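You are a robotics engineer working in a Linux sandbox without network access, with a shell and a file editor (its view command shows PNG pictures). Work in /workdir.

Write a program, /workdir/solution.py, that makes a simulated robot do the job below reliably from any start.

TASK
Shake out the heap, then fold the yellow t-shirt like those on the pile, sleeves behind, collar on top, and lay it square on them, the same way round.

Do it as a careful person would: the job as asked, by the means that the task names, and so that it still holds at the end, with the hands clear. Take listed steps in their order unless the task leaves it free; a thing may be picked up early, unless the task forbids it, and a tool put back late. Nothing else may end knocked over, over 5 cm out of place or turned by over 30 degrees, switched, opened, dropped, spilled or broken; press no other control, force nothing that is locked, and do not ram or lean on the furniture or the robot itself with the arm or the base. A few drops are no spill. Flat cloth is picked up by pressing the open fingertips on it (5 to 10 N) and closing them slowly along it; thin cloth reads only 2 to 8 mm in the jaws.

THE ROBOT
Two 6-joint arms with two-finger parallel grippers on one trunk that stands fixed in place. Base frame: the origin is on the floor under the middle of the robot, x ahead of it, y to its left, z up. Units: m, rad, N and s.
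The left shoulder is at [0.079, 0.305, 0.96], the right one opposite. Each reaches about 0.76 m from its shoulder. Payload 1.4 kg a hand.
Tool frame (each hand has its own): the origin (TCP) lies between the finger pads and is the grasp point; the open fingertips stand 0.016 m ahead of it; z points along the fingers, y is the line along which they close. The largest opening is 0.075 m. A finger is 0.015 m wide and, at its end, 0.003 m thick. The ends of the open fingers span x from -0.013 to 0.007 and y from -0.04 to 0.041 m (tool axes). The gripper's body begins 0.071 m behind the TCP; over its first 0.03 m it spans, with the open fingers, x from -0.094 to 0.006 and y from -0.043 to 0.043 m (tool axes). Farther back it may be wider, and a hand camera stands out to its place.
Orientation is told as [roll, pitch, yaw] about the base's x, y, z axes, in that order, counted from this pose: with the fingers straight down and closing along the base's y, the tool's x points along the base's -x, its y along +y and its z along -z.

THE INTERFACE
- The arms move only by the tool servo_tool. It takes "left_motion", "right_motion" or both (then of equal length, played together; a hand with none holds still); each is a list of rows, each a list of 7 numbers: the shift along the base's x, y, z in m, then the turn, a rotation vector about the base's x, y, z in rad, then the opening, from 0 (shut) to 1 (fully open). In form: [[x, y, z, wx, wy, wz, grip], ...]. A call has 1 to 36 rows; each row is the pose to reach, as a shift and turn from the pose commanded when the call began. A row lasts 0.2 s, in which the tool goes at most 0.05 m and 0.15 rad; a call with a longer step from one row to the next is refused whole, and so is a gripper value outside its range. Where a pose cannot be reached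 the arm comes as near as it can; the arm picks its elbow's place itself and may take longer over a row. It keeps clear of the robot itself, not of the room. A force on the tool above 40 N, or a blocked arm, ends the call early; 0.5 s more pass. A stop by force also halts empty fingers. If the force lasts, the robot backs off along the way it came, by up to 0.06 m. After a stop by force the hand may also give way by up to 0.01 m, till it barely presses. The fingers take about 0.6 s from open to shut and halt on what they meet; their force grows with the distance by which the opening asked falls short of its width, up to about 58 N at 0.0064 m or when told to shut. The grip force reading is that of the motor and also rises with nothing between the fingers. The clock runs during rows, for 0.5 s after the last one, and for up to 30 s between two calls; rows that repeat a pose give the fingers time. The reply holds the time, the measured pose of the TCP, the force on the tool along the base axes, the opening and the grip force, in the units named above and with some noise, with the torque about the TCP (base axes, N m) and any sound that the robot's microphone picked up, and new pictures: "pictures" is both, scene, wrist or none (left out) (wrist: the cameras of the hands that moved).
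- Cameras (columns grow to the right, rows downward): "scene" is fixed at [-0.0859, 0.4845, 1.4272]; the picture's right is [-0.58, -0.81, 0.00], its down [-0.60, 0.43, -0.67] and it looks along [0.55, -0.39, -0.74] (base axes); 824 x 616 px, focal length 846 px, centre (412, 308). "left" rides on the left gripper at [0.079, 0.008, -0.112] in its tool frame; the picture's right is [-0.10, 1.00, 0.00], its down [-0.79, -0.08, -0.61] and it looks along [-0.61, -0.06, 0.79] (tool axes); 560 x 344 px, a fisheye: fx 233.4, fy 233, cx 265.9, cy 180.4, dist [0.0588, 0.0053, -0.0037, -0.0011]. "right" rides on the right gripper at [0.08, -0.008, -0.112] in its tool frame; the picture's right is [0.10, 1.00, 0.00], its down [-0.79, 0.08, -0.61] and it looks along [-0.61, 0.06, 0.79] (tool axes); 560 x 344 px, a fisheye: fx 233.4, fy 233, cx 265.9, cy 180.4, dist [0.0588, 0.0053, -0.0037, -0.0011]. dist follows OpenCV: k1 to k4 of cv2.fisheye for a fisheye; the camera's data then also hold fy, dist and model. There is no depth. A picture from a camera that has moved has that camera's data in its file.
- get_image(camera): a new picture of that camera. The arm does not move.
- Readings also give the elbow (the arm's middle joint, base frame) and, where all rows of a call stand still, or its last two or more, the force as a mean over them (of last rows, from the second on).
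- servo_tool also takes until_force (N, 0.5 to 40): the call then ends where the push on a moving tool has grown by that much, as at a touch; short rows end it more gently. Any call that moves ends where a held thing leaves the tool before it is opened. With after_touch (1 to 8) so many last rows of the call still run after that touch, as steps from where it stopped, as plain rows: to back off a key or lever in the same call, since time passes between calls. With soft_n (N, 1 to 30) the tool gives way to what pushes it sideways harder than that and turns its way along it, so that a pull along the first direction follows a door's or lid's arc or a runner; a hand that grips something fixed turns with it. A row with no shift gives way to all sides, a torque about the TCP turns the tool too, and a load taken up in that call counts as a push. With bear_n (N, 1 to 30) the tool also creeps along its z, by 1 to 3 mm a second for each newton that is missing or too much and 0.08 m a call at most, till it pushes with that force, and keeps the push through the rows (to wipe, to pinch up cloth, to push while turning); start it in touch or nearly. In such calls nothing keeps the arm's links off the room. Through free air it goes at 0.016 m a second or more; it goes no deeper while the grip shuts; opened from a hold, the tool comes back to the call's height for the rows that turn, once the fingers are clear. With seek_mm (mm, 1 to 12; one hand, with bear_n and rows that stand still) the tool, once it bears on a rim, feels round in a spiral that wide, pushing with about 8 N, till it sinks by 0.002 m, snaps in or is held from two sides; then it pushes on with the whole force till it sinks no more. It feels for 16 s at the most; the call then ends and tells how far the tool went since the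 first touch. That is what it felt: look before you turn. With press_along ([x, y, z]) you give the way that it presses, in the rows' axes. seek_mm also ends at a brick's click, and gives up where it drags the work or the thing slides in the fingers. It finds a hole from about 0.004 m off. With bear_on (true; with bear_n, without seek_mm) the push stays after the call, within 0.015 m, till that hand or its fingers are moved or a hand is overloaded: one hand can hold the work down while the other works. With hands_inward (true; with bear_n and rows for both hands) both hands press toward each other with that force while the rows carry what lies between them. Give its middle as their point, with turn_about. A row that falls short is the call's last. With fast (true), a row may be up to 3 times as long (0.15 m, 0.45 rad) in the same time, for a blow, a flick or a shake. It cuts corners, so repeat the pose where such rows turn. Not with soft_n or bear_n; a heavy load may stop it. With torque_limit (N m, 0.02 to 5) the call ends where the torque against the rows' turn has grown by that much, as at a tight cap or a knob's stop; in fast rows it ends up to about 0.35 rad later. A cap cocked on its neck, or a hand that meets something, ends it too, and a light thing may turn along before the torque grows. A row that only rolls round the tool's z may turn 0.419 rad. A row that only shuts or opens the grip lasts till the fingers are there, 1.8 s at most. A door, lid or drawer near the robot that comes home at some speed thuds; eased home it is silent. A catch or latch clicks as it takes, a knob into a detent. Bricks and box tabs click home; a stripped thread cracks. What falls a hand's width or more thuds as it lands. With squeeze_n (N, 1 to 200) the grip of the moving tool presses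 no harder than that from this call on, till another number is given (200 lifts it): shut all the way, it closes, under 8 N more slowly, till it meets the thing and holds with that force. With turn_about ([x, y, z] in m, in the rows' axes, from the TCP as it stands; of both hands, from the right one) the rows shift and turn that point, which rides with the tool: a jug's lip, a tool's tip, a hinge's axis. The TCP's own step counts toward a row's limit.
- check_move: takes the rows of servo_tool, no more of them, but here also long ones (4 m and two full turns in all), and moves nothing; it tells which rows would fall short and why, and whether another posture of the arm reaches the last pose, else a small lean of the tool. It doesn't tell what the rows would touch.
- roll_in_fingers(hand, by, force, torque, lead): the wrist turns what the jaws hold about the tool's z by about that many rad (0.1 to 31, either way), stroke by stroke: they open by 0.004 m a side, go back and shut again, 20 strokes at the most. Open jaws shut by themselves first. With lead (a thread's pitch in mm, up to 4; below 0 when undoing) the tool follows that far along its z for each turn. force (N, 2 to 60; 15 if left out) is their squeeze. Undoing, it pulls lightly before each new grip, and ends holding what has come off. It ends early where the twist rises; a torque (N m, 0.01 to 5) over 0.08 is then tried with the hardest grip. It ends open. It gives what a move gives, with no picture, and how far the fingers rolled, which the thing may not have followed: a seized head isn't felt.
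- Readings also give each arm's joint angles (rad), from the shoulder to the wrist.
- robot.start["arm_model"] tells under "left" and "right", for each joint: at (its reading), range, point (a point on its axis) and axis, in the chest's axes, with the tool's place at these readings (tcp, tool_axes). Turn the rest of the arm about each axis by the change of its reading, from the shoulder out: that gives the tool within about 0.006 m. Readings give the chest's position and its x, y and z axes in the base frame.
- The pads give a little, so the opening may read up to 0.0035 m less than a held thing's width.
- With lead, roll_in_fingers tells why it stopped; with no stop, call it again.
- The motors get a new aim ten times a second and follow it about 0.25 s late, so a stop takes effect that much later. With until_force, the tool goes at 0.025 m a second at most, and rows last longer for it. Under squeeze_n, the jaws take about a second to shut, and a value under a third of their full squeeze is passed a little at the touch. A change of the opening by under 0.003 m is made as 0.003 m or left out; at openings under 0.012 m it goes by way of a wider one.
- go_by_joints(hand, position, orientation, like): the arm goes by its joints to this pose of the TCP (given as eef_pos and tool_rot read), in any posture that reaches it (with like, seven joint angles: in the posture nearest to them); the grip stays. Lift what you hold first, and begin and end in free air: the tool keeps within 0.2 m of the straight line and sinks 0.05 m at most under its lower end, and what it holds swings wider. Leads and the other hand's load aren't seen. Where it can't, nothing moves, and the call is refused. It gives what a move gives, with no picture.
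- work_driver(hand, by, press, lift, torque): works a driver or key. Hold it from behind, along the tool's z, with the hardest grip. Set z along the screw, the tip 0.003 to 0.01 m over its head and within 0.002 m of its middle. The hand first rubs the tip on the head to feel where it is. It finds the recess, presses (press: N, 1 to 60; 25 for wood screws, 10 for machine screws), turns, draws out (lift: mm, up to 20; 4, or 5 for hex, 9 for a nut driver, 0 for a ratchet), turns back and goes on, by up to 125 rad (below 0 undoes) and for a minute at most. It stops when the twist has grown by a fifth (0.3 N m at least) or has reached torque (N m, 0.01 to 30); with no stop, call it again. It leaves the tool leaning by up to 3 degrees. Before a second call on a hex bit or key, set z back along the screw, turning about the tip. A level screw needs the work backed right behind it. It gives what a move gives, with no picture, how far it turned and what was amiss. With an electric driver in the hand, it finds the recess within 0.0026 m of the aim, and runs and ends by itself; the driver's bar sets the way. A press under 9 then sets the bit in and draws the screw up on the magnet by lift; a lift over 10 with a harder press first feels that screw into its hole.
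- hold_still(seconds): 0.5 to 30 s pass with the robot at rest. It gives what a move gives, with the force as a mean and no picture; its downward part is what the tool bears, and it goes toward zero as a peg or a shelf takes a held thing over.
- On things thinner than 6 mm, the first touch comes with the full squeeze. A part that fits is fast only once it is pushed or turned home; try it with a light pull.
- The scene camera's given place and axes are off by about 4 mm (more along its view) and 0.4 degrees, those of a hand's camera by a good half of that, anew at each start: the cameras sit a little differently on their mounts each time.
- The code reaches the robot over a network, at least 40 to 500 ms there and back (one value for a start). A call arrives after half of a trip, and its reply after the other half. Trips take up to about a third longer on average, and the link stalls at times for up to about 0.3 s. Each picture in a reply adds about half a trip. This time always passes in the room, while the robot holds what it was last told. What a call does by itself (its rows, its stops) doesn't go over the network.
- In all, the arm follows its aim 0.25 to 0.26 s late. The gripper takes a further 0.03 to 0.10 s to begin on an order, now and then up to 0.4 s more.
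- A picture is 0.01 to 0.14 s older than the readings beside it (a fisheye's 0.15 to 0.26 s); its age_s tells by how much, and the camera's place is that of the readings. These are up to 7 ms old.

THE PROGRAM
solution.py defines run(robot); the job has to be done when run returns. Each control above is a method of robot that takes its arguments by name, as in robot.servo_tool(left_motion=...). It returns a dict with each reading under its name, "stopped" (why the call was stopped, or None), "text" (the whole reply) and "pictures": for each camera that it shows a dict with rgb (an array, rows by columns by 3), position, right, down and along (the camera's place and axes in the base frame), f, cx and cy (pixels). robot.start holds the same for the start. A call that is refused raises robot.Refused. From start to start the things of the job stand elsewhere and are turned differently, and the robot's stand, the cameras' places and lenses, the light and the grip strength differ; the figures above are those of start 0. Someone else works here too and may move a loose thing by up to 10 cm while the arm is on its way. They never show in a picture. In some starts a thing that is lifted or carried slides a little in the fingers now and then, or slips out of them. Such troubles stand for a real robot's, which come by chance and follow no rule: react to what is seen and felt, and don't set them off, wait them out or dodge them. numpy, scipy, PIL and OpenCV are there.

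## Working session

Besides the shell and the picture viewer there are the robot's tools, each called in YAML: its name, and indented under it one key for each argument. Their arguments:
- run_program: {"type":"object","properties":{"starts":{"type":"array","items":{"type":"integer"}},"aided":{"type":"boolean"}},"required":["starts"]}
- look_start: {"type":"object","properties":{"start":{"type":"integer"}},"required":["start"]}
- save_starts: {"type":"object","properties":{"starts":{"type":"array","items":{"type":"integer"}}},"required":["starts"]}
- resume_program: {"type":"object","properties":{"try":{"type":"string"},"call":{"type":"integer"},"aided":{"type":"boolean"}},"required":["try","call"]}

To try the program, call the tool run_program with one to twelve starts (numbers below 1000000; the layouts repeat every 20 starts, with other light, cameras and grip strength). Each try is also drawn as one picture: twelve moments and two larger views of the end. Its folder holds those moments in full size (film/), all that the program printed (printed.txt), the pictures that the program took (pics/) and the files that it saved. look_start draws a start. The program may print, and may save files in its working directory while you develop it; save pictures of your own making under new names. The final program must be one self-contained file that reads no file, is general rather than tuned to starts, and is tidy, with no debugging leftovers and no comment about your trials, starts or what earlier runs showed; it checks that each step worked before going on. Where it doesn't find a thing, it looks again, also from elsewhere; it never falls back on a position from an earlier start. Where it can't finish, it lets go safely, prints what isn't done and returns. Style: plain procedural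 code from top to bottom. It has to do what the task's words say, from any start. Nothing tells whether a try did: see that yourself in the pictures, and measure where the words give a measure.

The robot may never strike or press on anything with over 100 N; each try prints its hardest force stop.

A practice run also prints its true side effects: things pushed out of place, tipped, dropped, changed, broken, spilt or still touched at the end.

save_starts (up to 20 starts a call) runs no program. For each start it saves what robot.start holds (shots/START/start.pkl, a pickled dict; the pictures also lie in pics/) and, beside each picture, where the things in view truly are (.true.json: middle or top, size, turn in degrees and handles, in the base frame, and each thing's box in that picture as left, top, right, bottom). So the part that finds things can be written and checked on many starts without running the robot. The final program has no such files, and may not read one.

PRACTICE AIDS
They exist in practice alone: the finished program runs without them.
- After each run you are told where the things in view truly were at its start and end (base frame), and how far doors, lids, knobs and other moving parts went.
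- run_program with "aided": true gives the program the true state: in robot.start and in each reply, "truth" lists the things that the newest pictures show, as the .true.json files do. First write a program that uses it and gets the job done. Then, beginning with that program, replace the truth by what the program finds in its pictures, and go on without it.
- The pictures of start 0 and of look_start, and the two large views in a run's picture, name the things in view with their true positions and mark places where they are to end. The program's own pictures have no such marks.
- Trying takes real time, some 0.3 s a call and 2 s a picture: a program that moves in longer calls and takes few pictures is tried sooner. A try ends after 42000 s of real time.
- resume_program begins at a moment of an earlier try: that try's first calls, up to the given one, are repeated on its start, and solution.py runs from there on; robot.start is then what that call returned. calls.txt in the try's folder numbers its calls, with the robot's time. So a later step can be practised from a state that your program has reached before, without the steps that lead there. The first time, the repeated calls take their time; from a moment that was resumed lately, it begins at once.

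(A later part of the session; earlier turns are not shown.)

View /workdir/runs/039_start40/film.png

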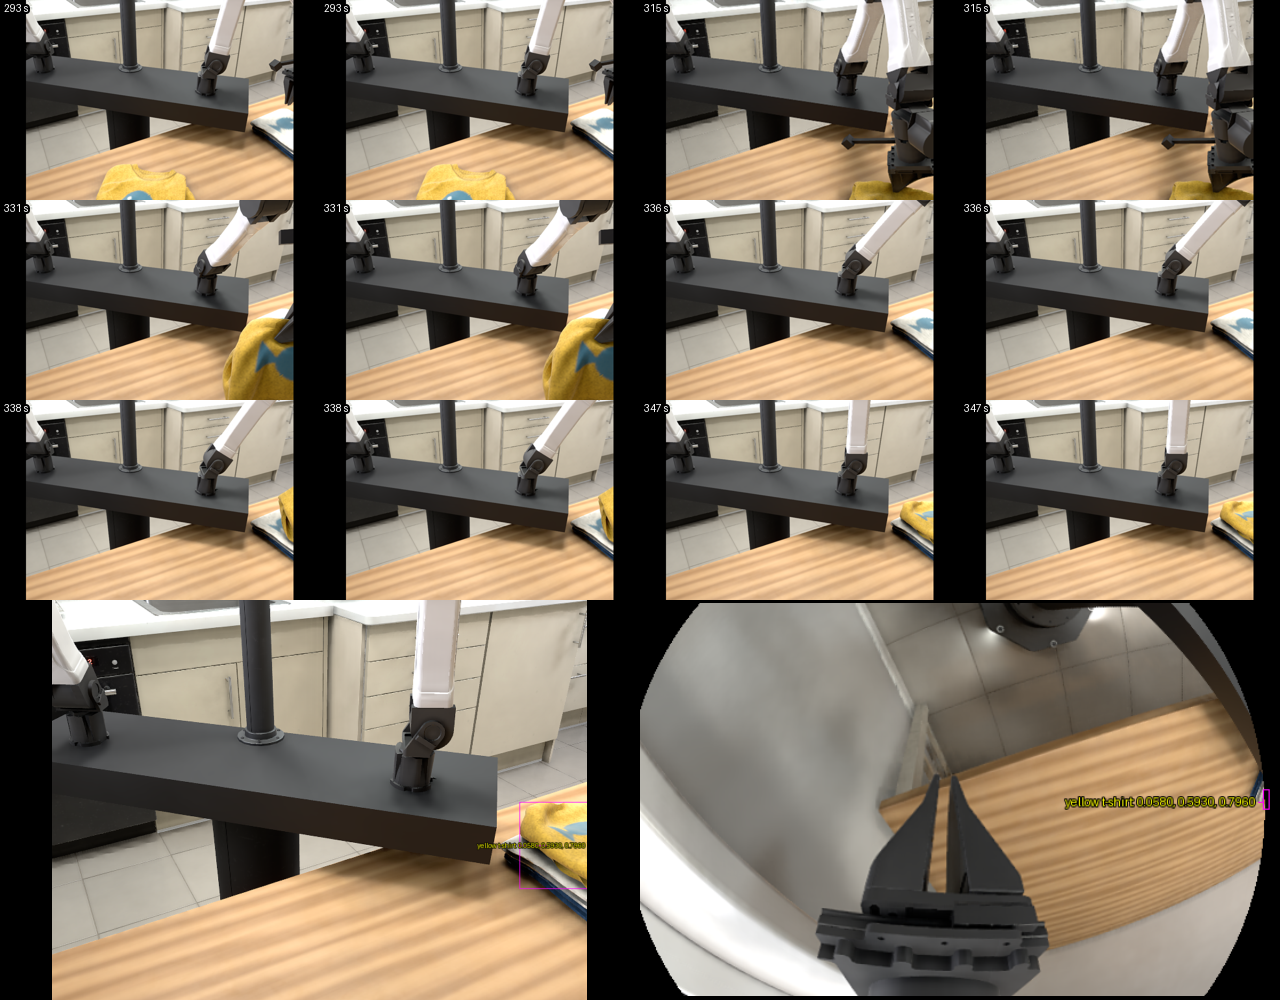

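```bash
cd /workdir; cat dev/way.py; ls runs/039_start40/ runs/039_start40/pics; cat dev/m3.py
```

```text
"""way.py runs -> wrist views along the tow and the final view"""
import sys; sys.path.insert(0,'/workdir/dev')
from lib2 import *
import final
m=final.m; ims=[]; names=[]
pile=(np.array([0.067,0.587]),m.unit([0.684,0.729]))
dp=shot(sorted(glob.glob('/workdir/runs/028_start40/shot_*_left_pile.pkl'))[-1])
for r in sys.argv[1:]:
  for f in sorted(glob.glob(r+'/shot_*_left_*.pkl'))[2:]:
    d=shot(f)
    if d['tag'] in ('pinched','way','towing','laid'):
        p,R=d['pose']; way=m.heading(m.split(R)[0]-np.pi/2)
        im,P=final.rect(cam_of(m,d),np.zeros(3),(p[:2]+0.07*way,way),0.765 if d['tag']!='laid' else 0.8,0.17,0.001); ims.append(im); names.append('%s %.1f z%.3f l%.2f'%(d['tag'],1000*d['opening'],p[2]-0.756,m.split(R)[1]@m.left_of(way)))
    elif d['tag'] in ('released','flipped'):
        fr,eps=pile,np.zeros(3)
        if d['tag']=='flipped': fr=m.find_folded(m.read_view([cam_of(m,dp)],m.PILE_Z-0.01),'pale'); eps=dp['eps']
        im,P=final.rect(cam_of(m,d),eps,fr,0.797,0.17,0.001); cv2.rectangle(im,P((0.0945,0.1145)),P((-0.0945,-0.1145)),(0,0,255),1); ims.append(im); names.append(r[5:8]+d['tag'])
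cv2.imwrite('/workdir/view/a.png',mont(ims,5,None,names))
runs/039_start40/:
calls.txt
film
film.png
log.txt
pics
printed.txt
shot_001_297_left_flipped.pkl
shot_002_303_left_hover.pkl
shot_003_319_left_flipped.pkl
shot_004_323_left_hover.pkl
shot_005_326_left_pinched.pkl
shot_006_328_left_towing.pkl
shot_007_329_left_towing.pkl
shot_008_330_left_towing.pkl
shot_009_330_scene_hang.pkl
shot_010_335_left_towing.pkl
shot_011_335_scene_hang.pkl
shot_012_338_left_towing.pkl
shot_013_338_scene_hang.pkl
shot_014_340_left_laid.pkl
shot_015_343_left_released.pkl
shot_016_346_left_flipped.pkl
solution.py

runs/039_start40/pics:
161_left.json
161_left.png
163_left.json
163_left.png
171_left.json
171_left.png
173_left.json
173_left.png
176_left.json
176_left.png
178_left.json
178_left.png
180_left.json
180_left.png
182_left.json
182_left.png
183_scene.json
183_scene.png
186_left.json
186_left.png
187_scene.json
187_scene.png
190_left.json
190_left.png
191_scene.json
191_scene.png
194_left.json
194_left.png
196_left.json
196_left.png
198_left.json
198_left.png
# ---------------------------------------------------------------- looking and handling

def parking():
    return {"right": swing("right", pose_at("right", np.array([0.38, -0.23, 0.98]), 0.3), 0.1)}


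def look(spin, tag=""):
    """A picture from the left arm's lookout posture, turned by spin, with the right arm out of the way."""
    play({"left": swing("left", forward("left", LOOKOUT + [spin, 0, 0, 0, 0, 0]), 0.1), **parking()}, rest=2)
    return picture("left", tag)


def spin_for(xy):
    return float(np.clip(azimuth("left", xy) + 0.25, 0, 2.1))


def overview(tag, z=TABLE_Z + 0.004, spin=0.0):
    """A map with the whole shirt on it, from as many sides as that takes."""
    cams = []
    for extra in (0, 0.4, -0.35, 0.9, 1.6):
        cams.append(look(min(spin + extra, 2.3), tag if not cams else "more"))
        view = read_view(cams, z)
        found = view["patch"].sum() * CELL ** 2 > 0.01
        if found and (len(cams) > 2 or not (grown(view["patch"], 0.006) & view["unseen"]).any()):
            return view
    raise Trouble("the shirt is not to be seen")


def press_and_close(stances):
    """Presses the open fingertips on the cloth with about 8 N and closes them along it, the inner one standing still."""
    rows, grips = {}, {h: opening / WIDEST for h, (*_, opening) in stances.items()}
    for h, (p, R, _, _) in stances.items():
        high, near, deep = ((p + z * UP, R) for z in (0.032, 0.012, 0.007 * norm(R[:2, 2]) - 0.006))
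        rows[h] = swing(h, high, grips[h]) + line(high, near, grips[h], 0.021) + line(near, deep, grips[h], 0.007)
    play(rows, pressing=True)
    for _ in range(4):
        lack = {h: 8 - S["reply"][h + "_force"][2] for h in stances}
        rows = {h: [(S["origin"][h][0] - np.clip(lack[h] / 1200, -0.008, 0.006) * UP, R, grips[h])]
                for h, (_, R, _, _) in stances.items() if not -7 < lack[h] < 3}
        if not rows:
            break
        play(rows, pressing=True)
    play({h: [(S["origin"][h][0] + at(axis, 0) * opening / 2 * slid, R, grips[h] * (1 - shut)) for slid, shut in CLOSING]
          for h, (_, R, axis, opening) in stances.items()}, pressing=True)


def inward(grasps, lean):
    """Leans of that size that point the two hands toward each other."""
    across = unit(grasps["left"][0] - grasps["right"][0])
    return {"left": -lean * across, "right": lean * across}


def pinch(view, grasps, bite=0.022, leans=None, rolls=None, doubt=0.01):
    """grasps: hand -> (a point on the cloth's edge, the way into the cloth). Gives the bite that took hold.

    Each hand corrects its aim by a close picture. One that comes up empty looks again and bites deeper.
    """
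    shifts = {h: np.zeros(2) for h in grasps}
    rolls = dict(rolls or {h: 0 for h in grasps})

    def stance_of(h, depth=bite, dip=0.09):
        edge, way = grasps[h]
        found = stance(h, edge + shifts[h], way, depth, leans[h] if leans else (0, 0), rolls[h], dip)
        if not found:
            raise Trouble("the shirt's edge is out of reach")
        rolls[h] = wrap(split(found[1])[0] - azimuth(h, found[0]))
        return found

    rows = {}
    for h in grasps:
        *pose, _, opening = stance_of(h)
        high = lifted(h, pose, 0.09)
        rows[h] = swing(h, high, opening / WIDEST) + line(high, lifted(h, pose, 0.06), opening / WIDEST, 0.03)
        log("PINCH", h, grasps[h], split(pose[1]), "r %.3f" % norm(pose[0][:2] - BASE[h][:2]), "opening %.3f" % opening)  #DEV
    for depth, dip in ((bite, 0.09), (bite + 0.013, 0.16), (bite + 0.026, 0.04)):
        play(rows, rest=1)
        for h in rows:
            before = shifts[h]
            shifts[h], agreement = shift_of(view, picture(h, "hover"), grasps[h][0], 0.08)
            log("shift", h, shifts[h], "agree %.2f" % agreement)  #DEV
            if norm(shifts[h] - before) > 0.025:
                play({h: swing(h, lifted(h, stance_of(h)[:2], 0.06), S["grip"][h])}, rest=2)
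                shifts[h], agreement = shift_of(view, picture(h, "hover"), grasps[h][0], 0.08)
                log("shift again", h, shifts[h], "agree %.2f" % agreement)  #DEV
            if agreement < 0.5:
                raise Trouble("the shirt is not where it lay")
            if depth == bite:
                learn(view, grasps[h][0], shifts[h], doubt if h == "left" else 2 * doubt)
        log("eps", np.linalg.solve(S["weight"], S["evidence"]))  #DEV
        press_and_close({h: stance_of(h, depth, dip) for h in rows})
        rows = {h: line(S["origin"][h], lifted(h, measured(h), 0.07), 0.7, least=4) for h in rows if not holds(h, 0.0012)}
        if not rows:
            return depth
        log("EMPTY", list(rows))  #DEV
    raise Trouble("the fingers got no hold on the shirt")


def release(hands, away=(0, 0), opening=0.035, sweep=(0, 0)):
    """Opens the hands and lifts them off. With sweep, they first stroke the edge that they held down flat."""
    rows, grip = {}, opening / WIDEST
    for h in hands:
        p, R = S["origin"][h]
        rows[h] = line((p, R), (p + (0.003 + opening / 2 * abs(R[2, 1])) * UP, R), grip, least=3)
        if norm(sweep):
            p, R = pose_at(h, p + at(sweep, 0.006), *split(R))
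            rows[h] += line(rows[h][-1], (p, R), grip, 0.02)
        out = pose_at(h, p - (0.025 + 0.04 * norm(R[:2, 2])) * R[:, 2] + at(away, 0), *split(R))
        rows[h] += line(rows[h][-1], out, grip, 0.02) + line(out, lifted(h, out, 0.08), grip)
    play(rows)


def let_go():
    """Puts down what the hands still hold, well on the table, and takes them up from it."""
    for _ in range(3):
        try:
            high = [h for h in HANDS if holds(h) and fingertips(h)[2] > ground(fingertips(h)[:2]) + 0.07]
            if high:
                middle = np.mean([measured(h)[0] for h in high], 0)
                move = at([0.44, 0.28 if "left" in high else 0.15], middle[2]) - middle
                plans = {}
                for h in high:
                    p = measured(h)[0] + move
                    low = at(p, TABLE_Z + 0.05)
                    plans[h] = ([p], pose_at(h, low, turned_yaw(h, low, 0)))
                carry(plans)
            busy = [h for h in HANDS if S["grip"][h] == 0 or fingertips(h)[2] < TABLE_Z + 0.09]
            if busy:
                release(busy)
            return
        except Trouble as trouble:
            print("While letting go:", trouble)
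    play({h: [(*S["origin"][h], 0.5)] * 3 for h in HANDS})


def lay(tops, ends, height=0.042):
    """Lifts the shirt to the tops, shakes it there and draws it out over the table to the ends."""
    hands = list(tops)

    def yaw_for(h, places):
        if len(hands) == 1:
            return 0.0
        now = measured("left")[0] - measured("right")[0]
        return turned_yaw(h, places[h], wrap(bearing(places["left"] - places["right"]) - bearing(now)))

    drag = np.mean([ends[h] - tops[h][:2] for h in hands], 0)
    high = {h: pose_at(h, tops[h], yaw_for(h, tops)) for h in hands}
    low = {h: pose_at(h, at(ends[h], TABLE_Z + height), yaw_for(h, ends), -0.5 * unit(drag)) for h in hands}
    carry({h: ([measured(h)[0] + 0.1 * UP], high[h]) for h in hands})
    jerk = at(0.06 * unit(drag), -0.1)
    move_held({h: [(p + k * jerk, R, 0) for k in (1, 1, 0, 0, 1, 1, 0, 0, 0)] for h, (p, R) in high.items()}, fast=True)
    snap("scene", "hang")  #DEV
    carry({h: ([at(tops[h], TABLE_Z + 0.028 + 0.9 * norm(drag))], low[h]) for h in hands})
    return unit(drag)


def both(middle, across, span):
    """Places for the two hands, span apart on a line in the direction across."""
    reach = np.zeros(len(middle))
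    reach[:2] = span / 2 * heading(across)
    return {"left": middle + reach, "right": middle - reach}


def turn_over(hands, way, steps, lean, step):
    """Carries the held edge through steps of distance along way and height; the fingers end leaning back."""
    plans = {}
    for h in hands:
        R, tip = measured(h)[1], fingertips(h)
        yaw, tilt = split(R)
        kept = tilt - (tilt @ way) * way if len(hands) > 1 else np.zeros(2)
        tips = [tip + at(gone * way, height) for gone, height in steps]
        R_end = pose_at(h, tips[-1] + 0.016 * UP, yaw, kept - lean * way)[1]
        points = [p - 0.016 * unit(R[:, 2] + (R_end - R)[:, 2] * (k + 1) / len(tips)) for k, p in enumerate(tips)]
        plans[h] = (points[:-1], pose_at(h, points[-1], yaw, split(R_end)[1]))
    carry(plans, step)
```

```bash
cd /workdir; cat dev/m1.py
```

```text
"""Shakes out the yellow t-shirt, folds it and lays it on the pile.

The shirt is lifted, shaken and laid out until it lies flat on its front. Both sides are folded
onto its back and the hem onto the shoulders. It is then turned over and drawn onto the pile.
"""
import itertools
import math
import pickle  #DEV
import time  #DEV

import cv2
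import numpy as np
from scipy.ndimage import gaussian_filter1d, maximum_filter1d
from scipy.optimize import least_squares
from scipy.spatial.transform import Rotation
np.set_printoptions(precision=3, suppress=True, linewidth=200)  #DEV

# The robot
HANDS = ("left", "right")
BASE = {"left": np.array([0.06, 0.3, 0.96]), "right": np.array([0.06, -0.3, 0.96])}
LOW = np.array([-2.5, -1.5, 0.06, -1.51, -1.5, -2.03])
HIGH = np.array([2.5, 2.03, 3.03, 1.51, 1.5, 2.03])
UP = np.array([0.0, 0.0, 1.0])
DOWN = np.diag([-1.0, 1.0, -1.0])
TOOL = np.array([0.044, 0.0, 0.1663])
WIDEST = 0.075
BEAM = (np.array([-0.166, -0.435, 0.8]), np.array([0.166, 0.435, 0.86]))
SHELL = np.array([[x, side * y, z, radius] for side in (1, -1) for x, y, z, radius in (
    (0.005, 0.02, 0.01, 0.002), (0.004, 0.03, -0.043, 0.005), (-0.039, 0.018, -0.034, 0.015), (0.091, 0, -0.119, 0.01),
    (-0.004, 0.035, -0.065, 0.01), (-0.076, 0.025, -0.067, 0.023), (-0.049, 0, -0.144, 0.026))])
TIPS = np.array([[0.007, 0, 0.016], [-0.013, 0, 0.016]])
HULL = np.array([[x, y, -0.071] for x in (-0.094, 0.006) for y in (-0.055, 0, 0.055)]
                + [[x, y, -0.035] for x in (-0.045, 0.007) for y in (-0.05, 0, 0.05)]
                + [[x, y, z] for x in (0.062, 0.1) for y in (-0.022, 0.022) for z in (-0.095, -0.13)])
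FINGER = np.array([[0.008, -0.001, 0.018], [0.008, 0.005, 0.018], [-0.014, -0.001, 0.018], [-0.014, 0.005, 0.018],
                   [0.008, -0.001, -0.065], [0.008, 0.03, -0.045], [0.008, 0.03, -0.065], [-0.07, -0.001, -0.05],
                   [-0.07, 0.03, -0.05]])
PALM = np.array([[x, y, z] for x in (0.008, -0.02, -0.09) for y in (-0.046, 0.046) for z in (-0.06, -0.085)])
LOOKOUT = np.array([-0.12, -0.04, 1.02, 1.38, -0.07, -1.88])
CLOSING = ((0.5, 0.25), (0.75, 0.5), (0.9, 0.75), (1, 1), (1, 1))
LEANS = sorted(itertools.product(np.arange(-2, 2, 0.08), repeat=2), key=np.linalg.norm)[:1400]

# The table and the shirts
TABLE_Z = 0.74
WALL = (np.array([0.7071, -0.7071]), 0.575)
PILE_Z = 0.782
TOW_LEAN = 0.3
SHIRT_WIDTH, SHIRT_LENGTH = 0.31, 0.425
FOLDED_WIDTH, FOLDED_LENGTH = 0.189, 0.229
PRINT_OFFSET = 0.035
RUNWAY = (np.array([0.245, 0.25]), np.array([0.946, -0.324]))

# The map of the table as seen from above
CELL = 0.002
CORNER = np.array([-0.25, -0.25])
GRID = np.stack(np.meshgrid(np.arange(-0.25, 0.95, CELL), np.arange(-0.25, 1.1, CELL)), -1)

S = {}


class Trouble(Exception):
    """A step did not work."""


def log(*a):  #DEV
    with open("log.txt", "a") as f:  #DEV
        print(*a, file=f)  #DEV
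#DEV
#DEV
# ---------------------------------------------------------------- geometry

def rot(v):
    return cv2.Rodrigues(np.asarray(v, float))[0]


def rotvec(R):
    return Rotation.from_matrix(R).as_rotvec()


def norm(v):
    return np.linalg.norm(v, axis=-1)


def unit(v):
    return np.asarray(v, float) / (norm(v) + 1e-12)


def wrap(a):
    return (a + np.pi) % (2 * np.pi) - np.pi


def at(xy, z):
    return np.array([xy[0], xy[1], z])


def heading(a):
    return np.stack([np.cos(a), np.sin(a)], -1)


def bearing(v):
    return math.atan2(v[1], v[0])


def left_of(v):
    return np.stack([-v[..., 1], v[..., 0]], -1)


def local(points, frame):
    """A frame is an origin and a direction; gives how far the points lie to its left and along it."""
    return (points - frame[0]) @ np.array([left_of(frame[1]), frame[1]]).T


def world(points, frame):
    return frame[0] + np.asarray(points) @ np.array([left_of(frame[1]), frame[1]])


def off_pile(points, pile):
    """How far the points lie outside of the pile's edges."""
    return norm(np.maximum(np.abs(local(points, pile)) - [FOLDED_WIDTH / 2, FOLDED_LENGTH / 2], 0))


def ground(xy):
    return PILE_Z if S["pile"] and off_pile(xy, S["pile"]) < 0.01 else TABLE_Z


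# ---------------------------------------------------------------- the arms

def forward(hand, q):
    out = at(heading(q[0]), 0)
    a = q[1] + q[2] + q[3]
    upper, fore, last, across = (math.sin(b) * out + math.cos(b) * UP
                                 for b in (q[1], q[1] + q[2] - 0.24, a, a + np.pi / 2))
    wrist = BASE[hand] + 0.02 * out + 0.264 * upper + 0.2522 * fore + 0.074 * last
    R = np.column_stack([across, np.cross(UP, out), last]) @ rot([-q[4], 0, 0]) @ rot([0, 0, q[5]])
    return wrist + R @ TOOL, R


def inverse(hand, p, R):
    """The joint angles for a pose, whatever their ranges."""
    w = p - R @ TOOL - BASE[hand]
    az = bearing(w)
    out, side = at(heading(az), 0), at(heading(az + np.pi / 2), 0)
    a = math.atan2(R[:, 2] @ out, R[2, 2])
    if a < -0.6:
        a += 2 * np.pi
    across = math.cos(a) * out - math.sin(a) * UP
    r, h = w @ out - 0.02 - 0.074 * math.sin(a), w[2] - 0.074 * math.cos(a)
    c = min(1, max(-1, (r * r + h * h - 0.264 ** 2 - 0.2522 ** 2) / (2 * 0.264 * 0.2522)))
    bend = math.acos(c)
    first = math.atan2(r, h) - math.atan2(0.2522 * math.sin(bend), 0.264 + 0.2522 * c)
    return np.array([az, first, bend + 0.24, a - first - bend - 0.24, math.asin(min(1, max(-1, R[:, 2] @ side))),
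                     math.atan2(-(across @ R[:, 1]), across @ R[:, 0])])


def azimuth(hand, p):
    return bearing(p[:2] - BASE[hand][:2])


def posed(yaw, lean):
    """The tool turned by yaw, its fingers leaning toward the level vector lean by its length."""
    return rot([lean[1], -lean[0], 0]) @ rot(yaw * UP) @ DOWN


def split(R):
    """The yaw and the lean of an orientation."""
    lean = unit(R[:2, 2]) * math.acos(np.clip(-R[2, 2], -1, 1))
    return bearing((rot([-lean[1], lean[0], 0]) @ R @ DOWN)[:, 0]), lean


def room(p, R):
    """How far the gripper stays from the beam, the shoulders and the wall."""
    x, y, z = balls = (p + SHELL[:, :3] @ R.T).T
    to_beam = norm(np.maximum(np.maximum(BEAM[0] - balls.T, balls.T - BEAM[1]), 0))
    to_shoulder = norm(np.column_stack([x, np.abs(y), np.maximum(z - 0.02, 0.96)]) - BASE["left"]) - 0.065
    return (np.min([to_beam, to_shoulder, WALL[1] - WALL[0] @ [x, y]], 0) - SHELL[:, 3]).min()


def allowed(hand, p, R, floor=TABLE_Z, slack=0.0):
    """Whether the arm reaches the pose with the gripper clear of the table, the wall and the robot."""
    q = inverse(hand, p, R)
    return (q[2] > 0.55 + 14 * slack and np.all(q > LOW + slack) and np.all(q < HIGH - slack)
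            and p[2] + (HULL @ R[2]).min() > floor + 0.012 and room(p, R) > 0.008 + 0.4 * slack)


def clearance(poses):
    """About how much room is left between the two arms."""
    parts = []
    for hand, (p, R) in poses.items():
        q = inverse(hand, p, R)
        elbow = BASE[hand] + at((0.02 + 0.264 * math.sin(q[1])) * heading(q[0]), 0.264 * math.cos(q[1]))
        joints = [BASE[hand], elbow, p - R @ TOOL, p + R @ [-0.044, 0, -0.09]]
        links = np.vstack([np.linspace(a, b, 10) for a, b in zip(joints, joints[1:])])
        parts.append((np.vstack([links, p + HULL @ R.T]), np.r_[[0.035] * len(links), [0] * len(HULL)]))
    (a, thick_a), (b, thick_b) = parts
    return (norm(a[:, None] - b) - thick_a[:, None] - thick_b).min()


def pose_at(hand, p, yaw, lean=(0, 0), slack=0.01):
    """A pose at p, or else just above it, with the yaw and the lean nearest to those wished."""
    az = azimuth(hand, p)
    yaw = az + np.clip(wrap(yaw - az), -1.8, 1.8)
    for rise in np.arange(0, 0.1, 0.015):
        for extra in LEANS:
            R = posed(yaw, np.add(lean, extra))
            if allowed(hand, p + rise * UP, R, slack=slack):
                return p + rise * UP, R
    raise Trouble("a place is out of reach")


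def turned_yaw(hand, p, turn):
    """The yaw at p for a hand that turns by so much on its way there, as far as its wrist allows."""
    here, R = measured(hand)
    roll = wrap(split(R)[0] - azimuth(hand, here)) + turn + azimuth(hand, here) - azimuth(hand, p)
    return azimuth(hand, p) + np.clip(roll, -1.8, 1.8)


def lifted(hand, pose, rise):
    return pose_at(hand, pose[0] + rise * UP, *split(pose[1]))


def stance(hand, edge, way, bite, lean=(0, 0), roll=0.0, dip=0.09):
    """How to stand on the cloth with one fingertip bite inside its edge and the other one outside; or None.

    Gives place, orientation, closing direction and opening. The outer finger dips a little lower, so that
    it scoops the cloth toward the inner one. Where the edge is too far away the bite goes deeper.
    """
    best = None
    for depth in bite + np.array([0, 0.012, 0.025, 0.04]):
        spot, opening = edge + depth * way, min(depth + 0.018, WIDEST)
        az = azimuth(hand, spot)
        for off, flip in itertools.product(sorted(np.arange(-1.4, 1.41, 0.1), key=abs), (0, np.pi)):
            axis = heading(bearing(way) + off)
            yaw = az + wrap(bearing(axis) + np.pi / 2 + flip - az)
            wish = heading(yaw) @ lean
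            for tilt in sorted(np.arange(-0.77, 0.78, 0.07), key=lambda t: abs(t - wish)):
                cost = (abs(off) + 0.6 * abs(tilt - wish) + 3 * max(abs(tilt) - 0.57, 0) + 0.15 * abs(yaw - az - roll)
                        + 25 * (depth - bite))
                if best and cost >= best[0]:
                    continue
                R = rot(dip * np.cross(at(axis, 0), UP)) @ posed(yaw, tilt * heading(yaw))
                tips = TIPS @ R.T
                lowest = np.average(tips, 0, np.exp(-(tips[:, 2] - tips[:, 2].min()) / 0.004))
                p = at(spot - opening / 2 * axis - lowest[:2], ground(spot) - tips[:, 2].min())
                if (allowed(hand, p, R, slack=0.02) and allowed(hand, p + 0.04 * UP, R)
                        and allowed(hand, p + at(opening / 2 * axis, -0.015), R, floor=0, slack=0.01)):
                    best = (cost, p, R, axis, opening)
                    break
    return best and best[1:]


def measured(hand):
    reply = S["reply"]
    return np.array(reply[hand + "_eef_pos"]), Rotation.from_euler("xyz", reply[hand + "_tool_rot"]).as_matrix() @ DOWN


def fingertips(hand):
    p, R = measured(hand)
    return p + 0.016 * R[:, 2]


def holds(hand, least=0.0005):
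    return S["grip"][hand] == 0 and least < S["reply"][hand + "_opening"] < 0.035


def play(paths, rest=0, pressing=False, **options):
    """paths: hand -> rows of place, orientation and grip. So many rows of rest follow.

    A move counts from where the hand stands, or from its last command if it is pressing on something.
    """
    count = max(map(len, paths.values())) + rest
    paths = {h: [(*S["origin"][h], None)] + rows + rows[-1:] * (count - len(rows)) for h, rows in paths.items()}
    for i in range(0, count, 36):
        motions, goals = {}, {h: rows[i:i + 37][-1] for h, rows in paths.items()}
        for h, rows in paths.items():
            p0, R0, _ = rows[i]
            motions[h + "_motion"] = [[*map(float, p - p0), *map(float, rotvec(R @ R0.T)), float(g)]
                                      for p, R, g in rows[i + 1:i + 37]]
        t0 = time.time()  #DEV
        try:
            S["reply"] = S["robot"].servo_tool(**motions, **options)
        except S["robot"].Refused as refusal:
            raise Trouble(f"a move was refused: {refusal}")
        for h, (p, R, g) in goals.items():  #DEV
            r, m = S["reply"], measured(h)  #DEV
            log("  t=%.1f (%.0fs)" % (r["t"], time.time() - t0), h, "to", p, "y%.1f" % split(R)[0], np.round(split(R)[1], 1), "err", m[0] - p, rotvec(m[1] @ R.T), "F", r[h + "_force"], "open", r[h + "_opening"], r["stopped"] or "", [v for k, v in r.items() if k.startswith(h + " hand")] or "", r.get("sound", ""))  #DEV
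        for h, (p, R, grip) in goals.items():
            S["grip"][h], S["origin"][h] = grip, measured(h)
        if S["reply"]["stopped"]:
            raise Trouble(f"a move was stopped: {S['reply']['stopped']}")
        if any(norm(measured(h)[0] - p) > 0.045 or norm(rotvec(measured(h)[1] @ R.T)) > 0.3 for h, (p, R, _) in goals.items()):
            raise Trouble("an arm fell short of its goal")
        if pressing:
            S["origin"].update({h: goal[:2] for h, goal in goals.items()})


def line(a, b, grip, step=0.04, least=1):
    turn = rotvec(b[1] @ a[1].T)
    n = max(least, math.ceil(norm(b[0] - a[0]) / step), math.ceil(norm(turn) / 0.13))
    return [(a[0] + (b[0] - a[0]) * k / n, rot(turn * k / n) @ a[1], grip) for k in range(1, n + 1)]


def into_rows(paths, grip, step):
    """Cuts finely drawn paths of equal length into the rows of a move."""
    costs = [[max(norm(b[0] - a[0]) / step, norm(rotvec(b[1] @ a[1].T)) / 0.14, 1e-6) for a, b in zip(path, path[1:])]
             for path in paths.values()]
    clock = np.concatenate([[0], np.cumsum(np.max(costs, 0))])
    marks = np.interp(np.linspace(0, clock[-1], math.ceil(clock[-1]) + 1)[1:], clock, np.arange(len(clock)))
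    rows = {h: [] for h in paths}
    for (h, path), mark in itertools.product(paths.items(), marks):
        i = min(int(mark), len(path) - 2)
        (p, R), (p1, R1) = path[i:i + 2]
        rows[h].append((p + (p1 - p) * (mark - i), rot(rotvec(R1 @ R.T) * (mark - i)) @ R, grip))
    return rows


def swing(hand, goal, grip):
    """Rows that take an empty hand to the goal by its joints."""
    start = S["origin"][hand]
    joints = np.linspace(inverse(hand, *start), inverse(hand, *goal), 25)[1:-1]
    return into_rows({hand: [start] + [forward(hand, q) for q in joints] + [goal]}, grip, 0.047)[hand]


def carry_path(hand, points, R_end, counts):
    """Poses through the points that lean outward as far as the arm needs."""
    p0, R0 = S["origin"][hand]
    (yaw0, lean0), (yaw1, lean1) = split(R0), split(R_end)
    yaw0 = azimuth(hand, p0) + wrap(yaw0 - azimuth(hand, p0))
    yaw1 = azimuth(hand, points[-1]) + wrap(yaw1 - azimuth(hand, points[-1]))
    legs = [np.linspace(a, b, n + 1)[1:] for a, b, n in zip([p0] + points, points, counts)]
    places = np.vstack([p0] + legs)
    outward = np.array([azimuth(hand, p) for p in places])
    yaws = np.clip(np.linspace(yaw0, yaw1, len(places)), outward - 1.9, outward + 1.9)
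    leans = np.linspace(lean0, lean1, len(places))
    needs = [0]
    for p, yaw, lean, out in zip(places[1:], yaws[1:], leans[1:], heading(outward[1:])):
        fitting = (e + 0.03 * (e > 0) for e in np.arange(0, 2.1, 0.04) if allowed(hand, p, posed(yaw, lean + e * out)))
        needs.append(next(fitting, needs[-1]))
    gone = np.concatenate([[0], np.cumsum(norm(np.diff(places, axis=0)))])
    path = [(p0, R0)]
    for p, yaw, lean, out, need, s in list(zip(places, yaws, leans, heading(outward), needs, gone))[1:]:
        early = min(np.max(needs - 3 * np.abs(gone - s)), 6 * s, 6 * (gone[-1] - s))
        R = posed(yaw, lean + max(early, need) * out)
        path.append((p, R if allowed(hand, p, R) else posed(yaw, lean + need * out)))
    return path


def move_held(rows, **options):
    play(rows, **options)
    if not all(map(holds, rows)):
        raise Trouble("the shirt slipped out of the fingers")


def carry(plans, step=0.047):
    """plans: hand -> (places on the way, last pose). The hands pass their places together."""
    points = {h: [*via, end[0]] for h, (via, end) in plans.items()}
    legs = np.max([norm(np.diff([S["origin"][h][0]] + points[h], axis=0)) for h in plans], 0)
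    counts = np.maximum(np.ceil(legs / 0.012).astype(int), 2)
    move_held(into_rows({h: carry_path(h, points[h], end[1], counts) for h, (_, end) in plans.items()}, 0, step))
```

```bash
cd /workdir; cat dev/m4.py
```

```text
# ---------------------------------------------------------------- shaking out

def leans_for(grasps):
    """How the hands must lean toward each other to take the grasps without the arms meeting; or None."""
    for leans in (inward(grasps, lean) for lean in (0.15, 0.35, 0.55)):
        found = {h: stance(h, edge + 0.01 * heading(azimuth(h, edge)), way, 0.025, leans[h]) for h, (edge, way) in grasps.items()}
        if not all(found.values()):
            return None
        log("   room", leans, [clearance({h: lifted(h, pose[:2], rise) for h, pose in found.items()}) for rise in (0, 0.09)])  #DEV
        if all(clearance({h: lifted(h, pose[:2], rise) for h, pose in found.items()}) > 0.047 for rise in (0, 0.09)):
            return leans
    return None


def share_out(*pair):
    """Gives each of two grasps to the hand on its side; or None if the hands cannot take them."""
    grasps = dict(zip(HANDS, sorted(pair, key=lambda grasp: -grasp[0][1])))
    return grasps if leans_for(grasps) else None


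def nearest(tips, xy):
    return min(tips, key=lambda tip: norm(tip[0] - xy))[:2]


def lay_by_tip(view, tips, held, tried):
    """Hangs the shirt from one tip and draws it out in a strip, which has its farthest corner for its other end."""
    held = np.array(held if held else [view["outline"].mean(0)])

    def cost(tip):
        edge, _, blunt = tip
        awkward = abs(norm(edge - BASE["left"][:2]) - 0.38) > 0.17
        return blunt - 0.5 * norm(held - edge).min() + 0.2 * awkward + sum(norm(xy - edge) < 0.04 for xy in tried)

    grasp = next(((edge, way) for edge, way, _ in sorted(tips, key=cost) if stance("left", edge, way, 0.033)), None)
    if not grasp:
        raise Trouble("the shirt is out of reach")
    tried.append(grasp[0])
    pinch(view, {"left": grasp}, 0.033, doubt=0.02)
    tried.clear()
    way = lay({"left": np.array([0.42, 0.6, 1.34])}, {"left": np.array([0.42, 0.07])})
    held = [fingertips("left")[:2]]
    release(["left"], 0.015 * way)
    return held


def take_pair(view, grasps, ends, bite=0.022):
    """Pinches with both hands, their wrists set against the turn that they will make on the way to the ends."""
    turn = wrap(bearing(ends["left"] - ends["right"]) - bearing(grasps["left"][0] - grasps["right"][0]))
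    rolls = {h: (azimuth(h, ends[h]) - azimuth(h, grasps[h][0]) - turn) / 2 for h in HANDS}
    pinch(view, grasps, bite, leans_for(grasps), rolls)
    return norm(fingertips("left") - fingertips("right"))


def lay_by_pair(view, grasps, end):
    """Hangs the shirt from two tips and lays it away from the robot, so that what hung down lies near."""
    top, end = np.array([0.26, 0.3, 1.21]), np.array(end)
    span = min(take_pair(view, grasps, both(end, 1.31, 0.45), 0.028) - 0.005, 0.46)
    way = lay(both(top, 1.31, span), both(end, 1.31, span))
    held = [fingertips(h)[:2] for h in HANDS]
    release(HANDS, 0.015 * way)
    return held


def lay_by_hem(view, grasps):
    """Hangs the shirt from its hem and lays it flat toward the robot."""
    top, end, span = np.array([0.659, 0.139, 1.23]), np.array([0.276, 0.296]), SHIRT_WIDTH - 0.035
    span = min(take_pair(view, grasps, both(end, 1.18, span)) + 0.04, span)
    way = lay(both(top, 1.18, span), both(end, 1.18, span), 0.032)
    held = [fingertips(h)[:2] for h in HANDS]
    release(HANDS, 0.015 * way)
    return held


def change_hands(view, grasps):
    """Lays the hem down so that each hand can take the corner that the other one had."""
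    top, end, span = np.array([0.33, 0.43, 1.2]), np.array([0.39, 0.3]), SHIRT_WIDTH - 0.035
    span = min(take_pair(view, grasps, both(end, 1.05, span)) + 0.02, span)
    way = lay(both(top, 1.1, span), both(end, 1.05, span))
    pivot = fingertips("right")[:2]
    release(["right"], 0.015 * way)
    play(parking())
    arc = [at(pivot + (span - 0.01) * heading(a), TABLE_Z + 0.035) for a in np.linspace(1.05, -0.8, 7)[1:]]
    carry({"left": (arc[:-1], pose_at("left", arc[-1], turned_yaw("left", arc[-1], -1.85)))}, 0.035)
    held = [pivot, fingertips("left")[:2]]
    release(["left"], 0.015 * unit(arc[-1] - arc[-2])[:2])
    return held


def edge_near(view, xy, way):
    """A grasp on the edge that lies just behind xy."""
    u, w = local(view["outline"], (xy - 0.02 * way, way)).T
    return view["outline"][np.argmin(np.hypot(2 * u, w))], way


def lies_flat(view, frame, tries):
    patch = view["patch"]
    body = share(patch, frame, (-0.14, 0.14), (0.008, 0.36))
    corner = min(share(patch, frame, (s * 0.125, s * 0.145), (0.005, 0.025)) for s in (1, -1))
    length = min(ends_at(view, frame, s * 0.075)[1] for s in (1, -1))
    sleeve = min(share(patch, frame, (s * 0.165, s * 0.215), (0.22, 0.42)) for s in (1, -1))
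    log("FLAT? body %.3f corner %.2f length %.3f sleeve %.2f" % (body, corner, length, sleeve), frame)  #DEV
    return body > 0.99 and corner > 0.7 and length > SHIRT_LENGTH - 0.03 and sleeve > (0.08 if tries < 3 else 0.02)


def choose_pair(tips, held, last):
    """Grasps at the two ends of a strip; or at the point that hung lowest and the held tip farthest from it."""
    if last == "tip":
        far = max(tips, key=lambda tip: norm(tip[0] - held[0]))[:2]
        near = nearest(tips, held[0])
        log("   strip", norm(far[0] - near[0]))  #DEV
        return share_out(far, near) if norm(far[0] - near[0]) > 0.43 else None
    depths = [abs(local(tip[0], (held[0], unit(held[1] - held[0])))[0]) for tip in tips]
    peak = tips[np.argmax(depths)][:2]
    far = nearest(tips, max(held, key=lambda xy: norm(xy - peak[0])))
    log("   peak", max(depths), peak, far)  #DEV
    return share_out(peak, far) if max(depths) > 0.17 else None


def shake_out():
    """Lifts, shakes and lays the shirt until it lies flat on its front, hem near. Gives the view and the hem's frame."""
    moves, held, tried = [], [], []
    for _ in range(25):
        if S["reply"]["t"] > S["limit"]: raise SystemError("time cap")  #DEV
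        last, hems = moves[-1] if moves else None, sum(move not in ("tip", "pair") for move in moves)
        try:
            view = overview("after_%s" % last, TABLE_Z + (0.004 if last == "hem" else 0.008))
            tips = find_tips(view)
            hem = find_hem(view, tips, [np.mean(held, 0)] if last in ("hem", "change") else [])
            printed = print_of(view, view["yellow"])[1]
            log("STATE", last, "hem", hem, "print", printed)  #DEV
            grasps, move = None, "hem"
            if hem:
                frame, width = hem
                squared = square_up(view, frame, (1, -1))
                if last == "hem" and printed < 0.0003 and lies_flat(view, squared, hems):
                    return view, squared
                corners = [(world([u, ends_at(view, frame, u)[0]], frame), frame[1])
                           for u in (width / 2 - 0.02, 0.02 - width / 2)]
                grasps = share_out(*corners) if hems < 5 else None
                if grasps and last != "change" and (printed > 0.002) != (grasps["right"] is corners[0]):
                    move = "change"
            if not grasps and last == "change":
                grasps = share_out(*(edge_near(view, xy, left_of(unit(held[1] - held[0]))) for xy in held))
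            if not grasps and (moves[-2:] == ["tip", "tip"] or last == "pair" and moves.count("pair") < 4):
                grasps, move = choose_pair(tips, held, last), "pair"
            if not grasps:
                move, moves = "tip", moves if last == "tip" else []
                if hem and any(stance("left", *corner, 0.033) for corner in corners):
                    tips, moves = [(*corner, 0) for corner in corners], ["tip"]
            log("MOVE", move)  #DEV
            if move == "tip":
                held = lay_by_tip(view, tips, held, tried)
            elif move == "pair":
                held = lay_by_pair(view, grasps, (0.55, 0.187) if last == "tip" else (0.6, 0.21))
            else:
                held = lay_by_hem(view, grasps) if move == "hem" else change_hands(view, grasps)
            moves.append(move)
        except Trouble as trouble:
            print("While shaking out:", trouble)
            log("TROUBLE", trouble)  #DEV
            let_go()
            moves += ["failed"] * 2
    raise Trouble("the shirt would not lie flat")


# ---------------------------------------------------------------- folding

def fold_in(view, frame, side, point, to_along, crease):
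    """Turns a point of the shirt's edge over onto its back, so that the side comes to the width of the pile."""
    way = -side * left_of(frame[1])
    bite = pinch(view, {"left": (world(point, frame), way)})
    move = max(2 * (abs(point[0]) - bite - crease), 0.04) * way + (to_along - point[1]) * frame[1]
    steps = [(norm(move) * (1 - math.cos(a)) / 2, 0.4 * norm(move) * math.sin(a) + 0.016 * a / np.pi)
             for a in np.linspace(0, np.pi, 7)[1:]]
    turn_over(["left"], unit(move), steps, 0.6, 0.03)
    release(["left"], 0.01 * way)


def fold_side(view, frame, side):
    """Folds one side onto the back: the hem's corner, the sleeve, then whatever still sticks out."""
    flat = (view, frame)
    level = np.clip(outermost(view, frame, side, (0.22, 0.44))[1], 0.29, 0.35)
    tucks = 0
    for _ in range(7):
        corner, sleeve, widest = (outermost(view, frame, side, along) for along in ((0.012, 0.035), (0.2, 0.44), (0.02, 0.44)))
        log("WIDTHS", side, np.array([side * outermost(view, frame, side, (w - 0.01, w + 0.01))[0] for w in (0.025, 0.1, 0.2, 0.3, 0.37)]), "corner", corner, "sleeve", sleeve, "widest", widest)  #DEV
        if side * corner[0] > 0.125:
            point, to_along, crease = np.array([corner[0], 0.028]), 0.043, 0.0945 - 0.0025 * side
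            log("MOVE corner", side, point)  #DEV
        elif side * sleeve[0] > 0.15:
            point, to_along, crease = sleeve, level + 0.01, 0.0785
            log("MOVE sleeve", side, point)  #DEV
        elif side * widest[0] > (0.107 if tucks < 2 else 0.12):
            to_along, crease, tucks = np.clip(widest[1], 0.03, 0.37), 0.076, tucks + 1
            point = outermost(view, frame, side, (to_along - 0.005, to_along + 0.005))
            log("MOVE tuck", side, point)  #DEV
        else:
            return view, frame
        try:
            fold_in(view, frame, side, point, to_along, crease)
        except Trouble as trouble:
            print("While folding a side:", trouble)
            log("TROUBLE", trouble)  #DEV
            let_go()
        view = overview("side")
        frame = follow(*flat, view, side)
        S["frame"] = frame  #DEV
    raise Trouble("a side would not stay folded")


def near_corners(view, frame):
    """Grasps for both hands at the near end of the narrow shirt."""
    start = ends_at(view, frame, 0)[0]
    sides = np.array([outermost(view, frame, s, (start, start + 0.05))[0] for s in (1, -1)])
    half = np.clip((sides[0] - sides[1]) / 2 - 0.02, 0.068, 0.08)
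    return {h: (world([u, ends_at(view, frame, u)[0]], frame), frame[1])
            for h, u in zip(HANDS, sides.mean() + np.array([half, -half]))}


def fold_in_half(view, frame):
    """Folds the hem onto the shoulders. Lifting it first draws the shirt nearer."""
    log("MOVE half")  #DEV
    hem, shoulders = (world([np.mean([outermost(view, frame, s, (w - 0.03, w + 0.03))[0] for s in (1, -1)]), w], frame)
                      for w in (0.03, 0.35))
    log("AXIS", local(hem, frame), local(shoulders, frame))  #DEV
    frame = (hem - 0.03 * frame[1], unit(shoulders - hem))
    length = np.mean([np.ptp(ends_at(view, frame, u)) for u in (0.06, -0.06)])
    far = 0.304 + 1.2 * np.clip(length - 0.42, -0.02, 0.02)
    log("LENGTH", length, far)  #DEV
    corners = near_corners(view, frame)
    pinch(view, corners, 0.026, inward(corners, 0.3))
    steps = [(part * far, height) for part, height in ((0, 0.18), (0.32, 0.175), (0.65, 0.15), (0.87, 0.085), (1, 0.025))]
    turn_over(HANDS, frame[1], steps, 0.3, 0.04)
    release(HANDS, 0.01 * frame[1])
    view = overview("half", TABLE_Z + 0.015)
    places = local(view["outline"], frame)
    size = np.ptp(places, axis=0)
    log("HALF", size, places.min(0), places.max(0))  #DEV
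    if np.any(np.abs(size - [FOLDED_WIDTH, FOLDED_LENGTH]) > 0.06):
        raise Trouble("the fold came out askew")
    return view, (world(places.min(0) + [size[0] / 2, 0], frame), frame[1]), size


def turn_face_up(view, frame):
    """Lifts the folded shirt by its fold and lays it down on its other side."""
    log("MOVE flip")  #DEV
    corners = near_corners(view, frame)
    pinch(view, corners, 0.03, inward(corners, 0.3), doubt=0.02)
    now = {h: measured(h) for h in HANDS}
    across = (now["left"][0] - now["right"][0])[:2]
    up, down = {}, {}
    for h, side in zip(HANDS, (1, -1)):
        yaw = split(now[h][1])[0] + bearing(left_of(RUNWAY[1])) - bearing(across)
        lean = -0.3 * side * left_of(RUNWAY[1])
        top, *via, end = (at(world([side * (norm(across) / 2 + 0.002), along], RUNWAY), z)
                          for along, z in ((0, 0.985), (0.09, 0.915), (0.21, 0.805), (0.258, 0.772)))
        up[h] = ([now[h][0] + at(0.05 * frame[1], 0.13), now[h][0] + at(0.03 * frame[1], 0.23)], pose_at(h, top, yaw, lean))
        down[h] = (via, pose_at(h, end, yaw, lean - 0.4 * RUNWAY[1]))
    carry(up, 0.04)
    carry(down, 0.03)
    release(HANDS, 0.01 * RUNWAY[1], 0.03, 0.035 * RUNWAY[1])


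# ---------------------------------------------------------------- stacking

def pile_in(cam):
    return find_folded(read_view([cam], PILE_Z - 0.01), "pale")


def find_pile():
    """Finds the pile from above, then measures its place from close by. Gives the picture from above."""
    for spin in (1.7, 2.1, 1.3, 0.9, 1.7):
        cam = look(spin, "pile")
        pile = pile_in(cam)
        if pile and abs(spin - spin_for(pile[0])) > 0.3:
            cam = look(spin_for(pile[0]), "pile")
            pile = pile_in(cam)
        if not pile:
            continue
        hover = pose_at("left", at(pile[0] - 0.04 * pile[1], PILE_Z + 0.08), bearing(pile[1]) + np.pi / 2)
        play({"left": swing("left", hover, 0.1)}, rest=2)
        close = colours(from_above(picture("left", "pileclose"), PILE_Z - 0.008))
        score, S["pile"] = fit_folded((close["pale"] | close["blue"]) * 1.0 - close["wood"], [pile], 0.04)
        log("PILE", pile, "close", S["pile"], score, "true", S.get("true pile"))  #DEV
        if score > 0.3:
            return cam
    raise Trouble("the pile is not to be seen")


def tow_path(start, way, pile, trail):
    """The fingers' path and the shirt's heading that bring it round to lie straight before the pile's collar.

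    The shirt follows like a trailer with its axle trail behind the fingers.
    """
    count, first = 70, bearing(way)
    last = first + 2 + wrap(bearing(-pile[1]) - first - 2)
    goal = world([0, FOLDED_LENGTH / 2 + S.get("gap", 0.07)], pile)

    def unroll(x):
        angles = np.interp(np.linspace(0, 1, count), np.linspace(0, 1, len(x)), [first, *x[1:]])
        ways = heading(angles)
        return start + (np.cumsum(ways, 0) - way) * x[0] / (count - 1) + trail * (ways - way), angles

    def faults(x):
        path, angles = unroll(x)
        flank = [path + ahead * heading(angles) + 0.1 * left_of(heading(angles)) for ahead in (0.03, -0.06, -0.15)]
        return np.concatenate([
            200 * (path[-1] - goal), [x[0], 10 * (angles[-1] - last)],
            0.15 * np.diff(angles) / math.sqrt(x[0] / count),
            40 * np.maximum(norm(path - BASE["left"][:2]) - S.get("reach", 0.63), 0),
            20 * np.maximum(0.02 - off_pile(np.vstack(flank), pile), 0)])

    guess = [1.3 * norm(goal - start) + 0.1, *np.linspace(first, last, 16)[1:]]
    return unroll(least_squares(faults, guess, bounds=([0.02] + [-np.inf] * 15, np.inf)).x)


def tow(way, pile):
    """Draws the held shirt flat over the table until it lies before the pile's collar."""
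    carry({"left": ([], lifted("left", measured("left"), 0.022))}, 0.012)
    path, angles = tow_path(fingertips("left")[:2], way, pile, 0.11 if holds("left", 0.0051) else 0.135)
    poses, extra = [S["origin"]["left"]], np.zeros(2)
    yaws = split(poses[0][1])[0] + angles - angles[0]
    for xy, yaw, lean in list(zip(path, yaws, -TOW_LEAN * left_of(heading(angles))))[1:]:
        p, R = pose_at("left", at(xy, TABLE_Z + 0.038), yaw, lean + 0.7 * extra)
        poses.append((p - 0.016 * (UP + R[:, 2]), R))
        extra = split(R)[1] - lean
    move_held(into_rows({"left": poses}, 0, 0.035), rest=1)


def set_down(pile, length):
    """Draws the shirt steeply up the pile's edge, so that it does not drag the pile along, and lowers it about its tail.

    length is how far the tail lies behind the fingers.
    """
    arc = [(length - slack) * heading(angle) for slack, angle in ((0.06, 0.8), (0.014, 0.76), (0.011, 0.56), (0.006, 0.35), (-0.002, 0.15))]
    R = posed(split(measured("left")[1])[0], S.get("endlean", TOW_LEAN) * left_of(pile[1]))
    places = [at(world([0, FOLDED_LENGTH / 2 - gone], pile), PILE_Z + height) - 0.016 * R[:, 2]
              for gone, height in [(-0.035, 0.055), (0, 0.073), *arc]]
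    while not allowed("left", places[-1], R) and norm(places[-1] - places[-2]) > 0.02:
        places[-1] = places[-1] + 0.002 * at(pile[1], 0.5)
    while S.get("film") and len(places) > 3:  #DEV
        carry({"left": ([], pose_at("left", places.pop(0), *split(R), slack=0))}, 0.03); snap("left", "towing")  #DEV
    carry({"left": (places[:-1], pose_at("left", places[-1], *split(R), slack=0))}, 0.03)
    snap("left", "laid")  #DEV
    release(["left"], opening=0.025, sweep=-0.025 * pile[1] * allowed("left", places[-1] - at(0.03 * pile[1], 0), R))


def pat(pile, spots, opening):
    """Presses the shirt flat at the spots of the pile's frame, the open fingers side by side along its fold."""
    rows, pose = [], S["origin"]["left"]
    for spot in spots:
        low = pose_at("left", at(world(spot, pile), PILE_Z + 0.026), bearing(pile[1]) + np.pi / 2)
        high = lifted("left", low, 0.06)
        rows += line(pose, high, opening / WIDEST) + line(high, low, opening / WIDEST, 0.015) + line(low, high, opening / WIDEST, 0.03)
        pose = high
    play({"left": rows})


def stack(size):
    """Draws the folded shirt by its fold onto the pile and checks how it lies there."""
    above = find_pile()
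    place, collar, spin = np.array([0.43, 0.22]), np.pi, 0.0
    for _ in range(4):
        view = overview("flipped", ground(place) + 0.015, spin)
        folded = find_folded(view, "yellow", collar + np.arange(-1, 1.01, 0.1))
        if not folded:
            raise Trouble("the folded shirt does not show its front")
        pile = pile_in(above)
        log("CHECK", local(view["outline"], folded).min(0), local(view["outline"], folded).max(0))  #DEV
        log("FINAL", local(folded[0], pile), wrap(bearing(folded[1]) - bearing(pile[1])), S.get("truth"), S.get("true pile"))  #DEV
        if norm(folded[0] - pile[0]) < 0.04:
            return np.abs([f(local(view["outline"], pile), 0) for f in (np.min, np.max)]) - np.array([FOLDED_WIDTH, FOLDED_LENGTH]) / 2
        log("MOVE tow")  #DEV
        edge = world([0, ends_at(view, folded, 0)[0]], folded)
        roll = wrap(bearing(folded[1]) + np.pi / 2 - azimuth("left", edge))
        try:
            bite = pinch(view, {"left": (edge, folded[1])}, 0.052, rolls={"left": roll}, doubt=0.02)
            snap("left", "pinched")  #DEV
            tow(-folded[1], S["pile"])
            snap("scene", "towing")  #DEV
            set_down(S["pile"], size, bite)
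        except Trouble as trouble:
            print("While stacking:", trouble)
            log("TROUBLE", trouble)  #DEV
            let_go()
        snap("left", "released")  #DEV
        snap("scene", "released")  #DEV
        collar = split(measured("left")[1])[0] - np.pi / 2
        place = fingertips("left")[:2] + 0.1 * heading(collar)
        spin = spin_for(pile[0] if norm(place - pile[0]) < 0.1 else place)
    raise Trouble("the folded shirt would not go onto the pile")


def run(robot):
    S.update(robot=robot, reply=robot.start, grip={h: 1.0 for h in HANDS}, pile=None,
             weight=np.eye(3) / 0.05 ** 2, evidence=np.zeros(3))
    S["origin"] = {h: measured(h) for h in HANDS}
    S["limit"] = 350  #DEV
    for _ in range(1):
        try:
            view, frame = shake_out()
            for side in (1, -1):
                view, frame = fold_side(view, frame, side)
            view, frame, size = fold_in_half(view, frame)
            turn_face_up(view, frame)
            gaps = stack(size)
            log("GAPS", gaps)  #DEV
            return
        except Trouble as trouble:
            print("Starting over:", trouble)
            log("TROUBLE", trouble)  #DEV
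            let_go()
        except Exception as e:  #DEV
            import traceback  #DEV
            log(traceback.format_exc())  #DEV
            print(repr(e))  #DEV
            return  #DEV
    print("The shirt is not folded and stacked.")
```

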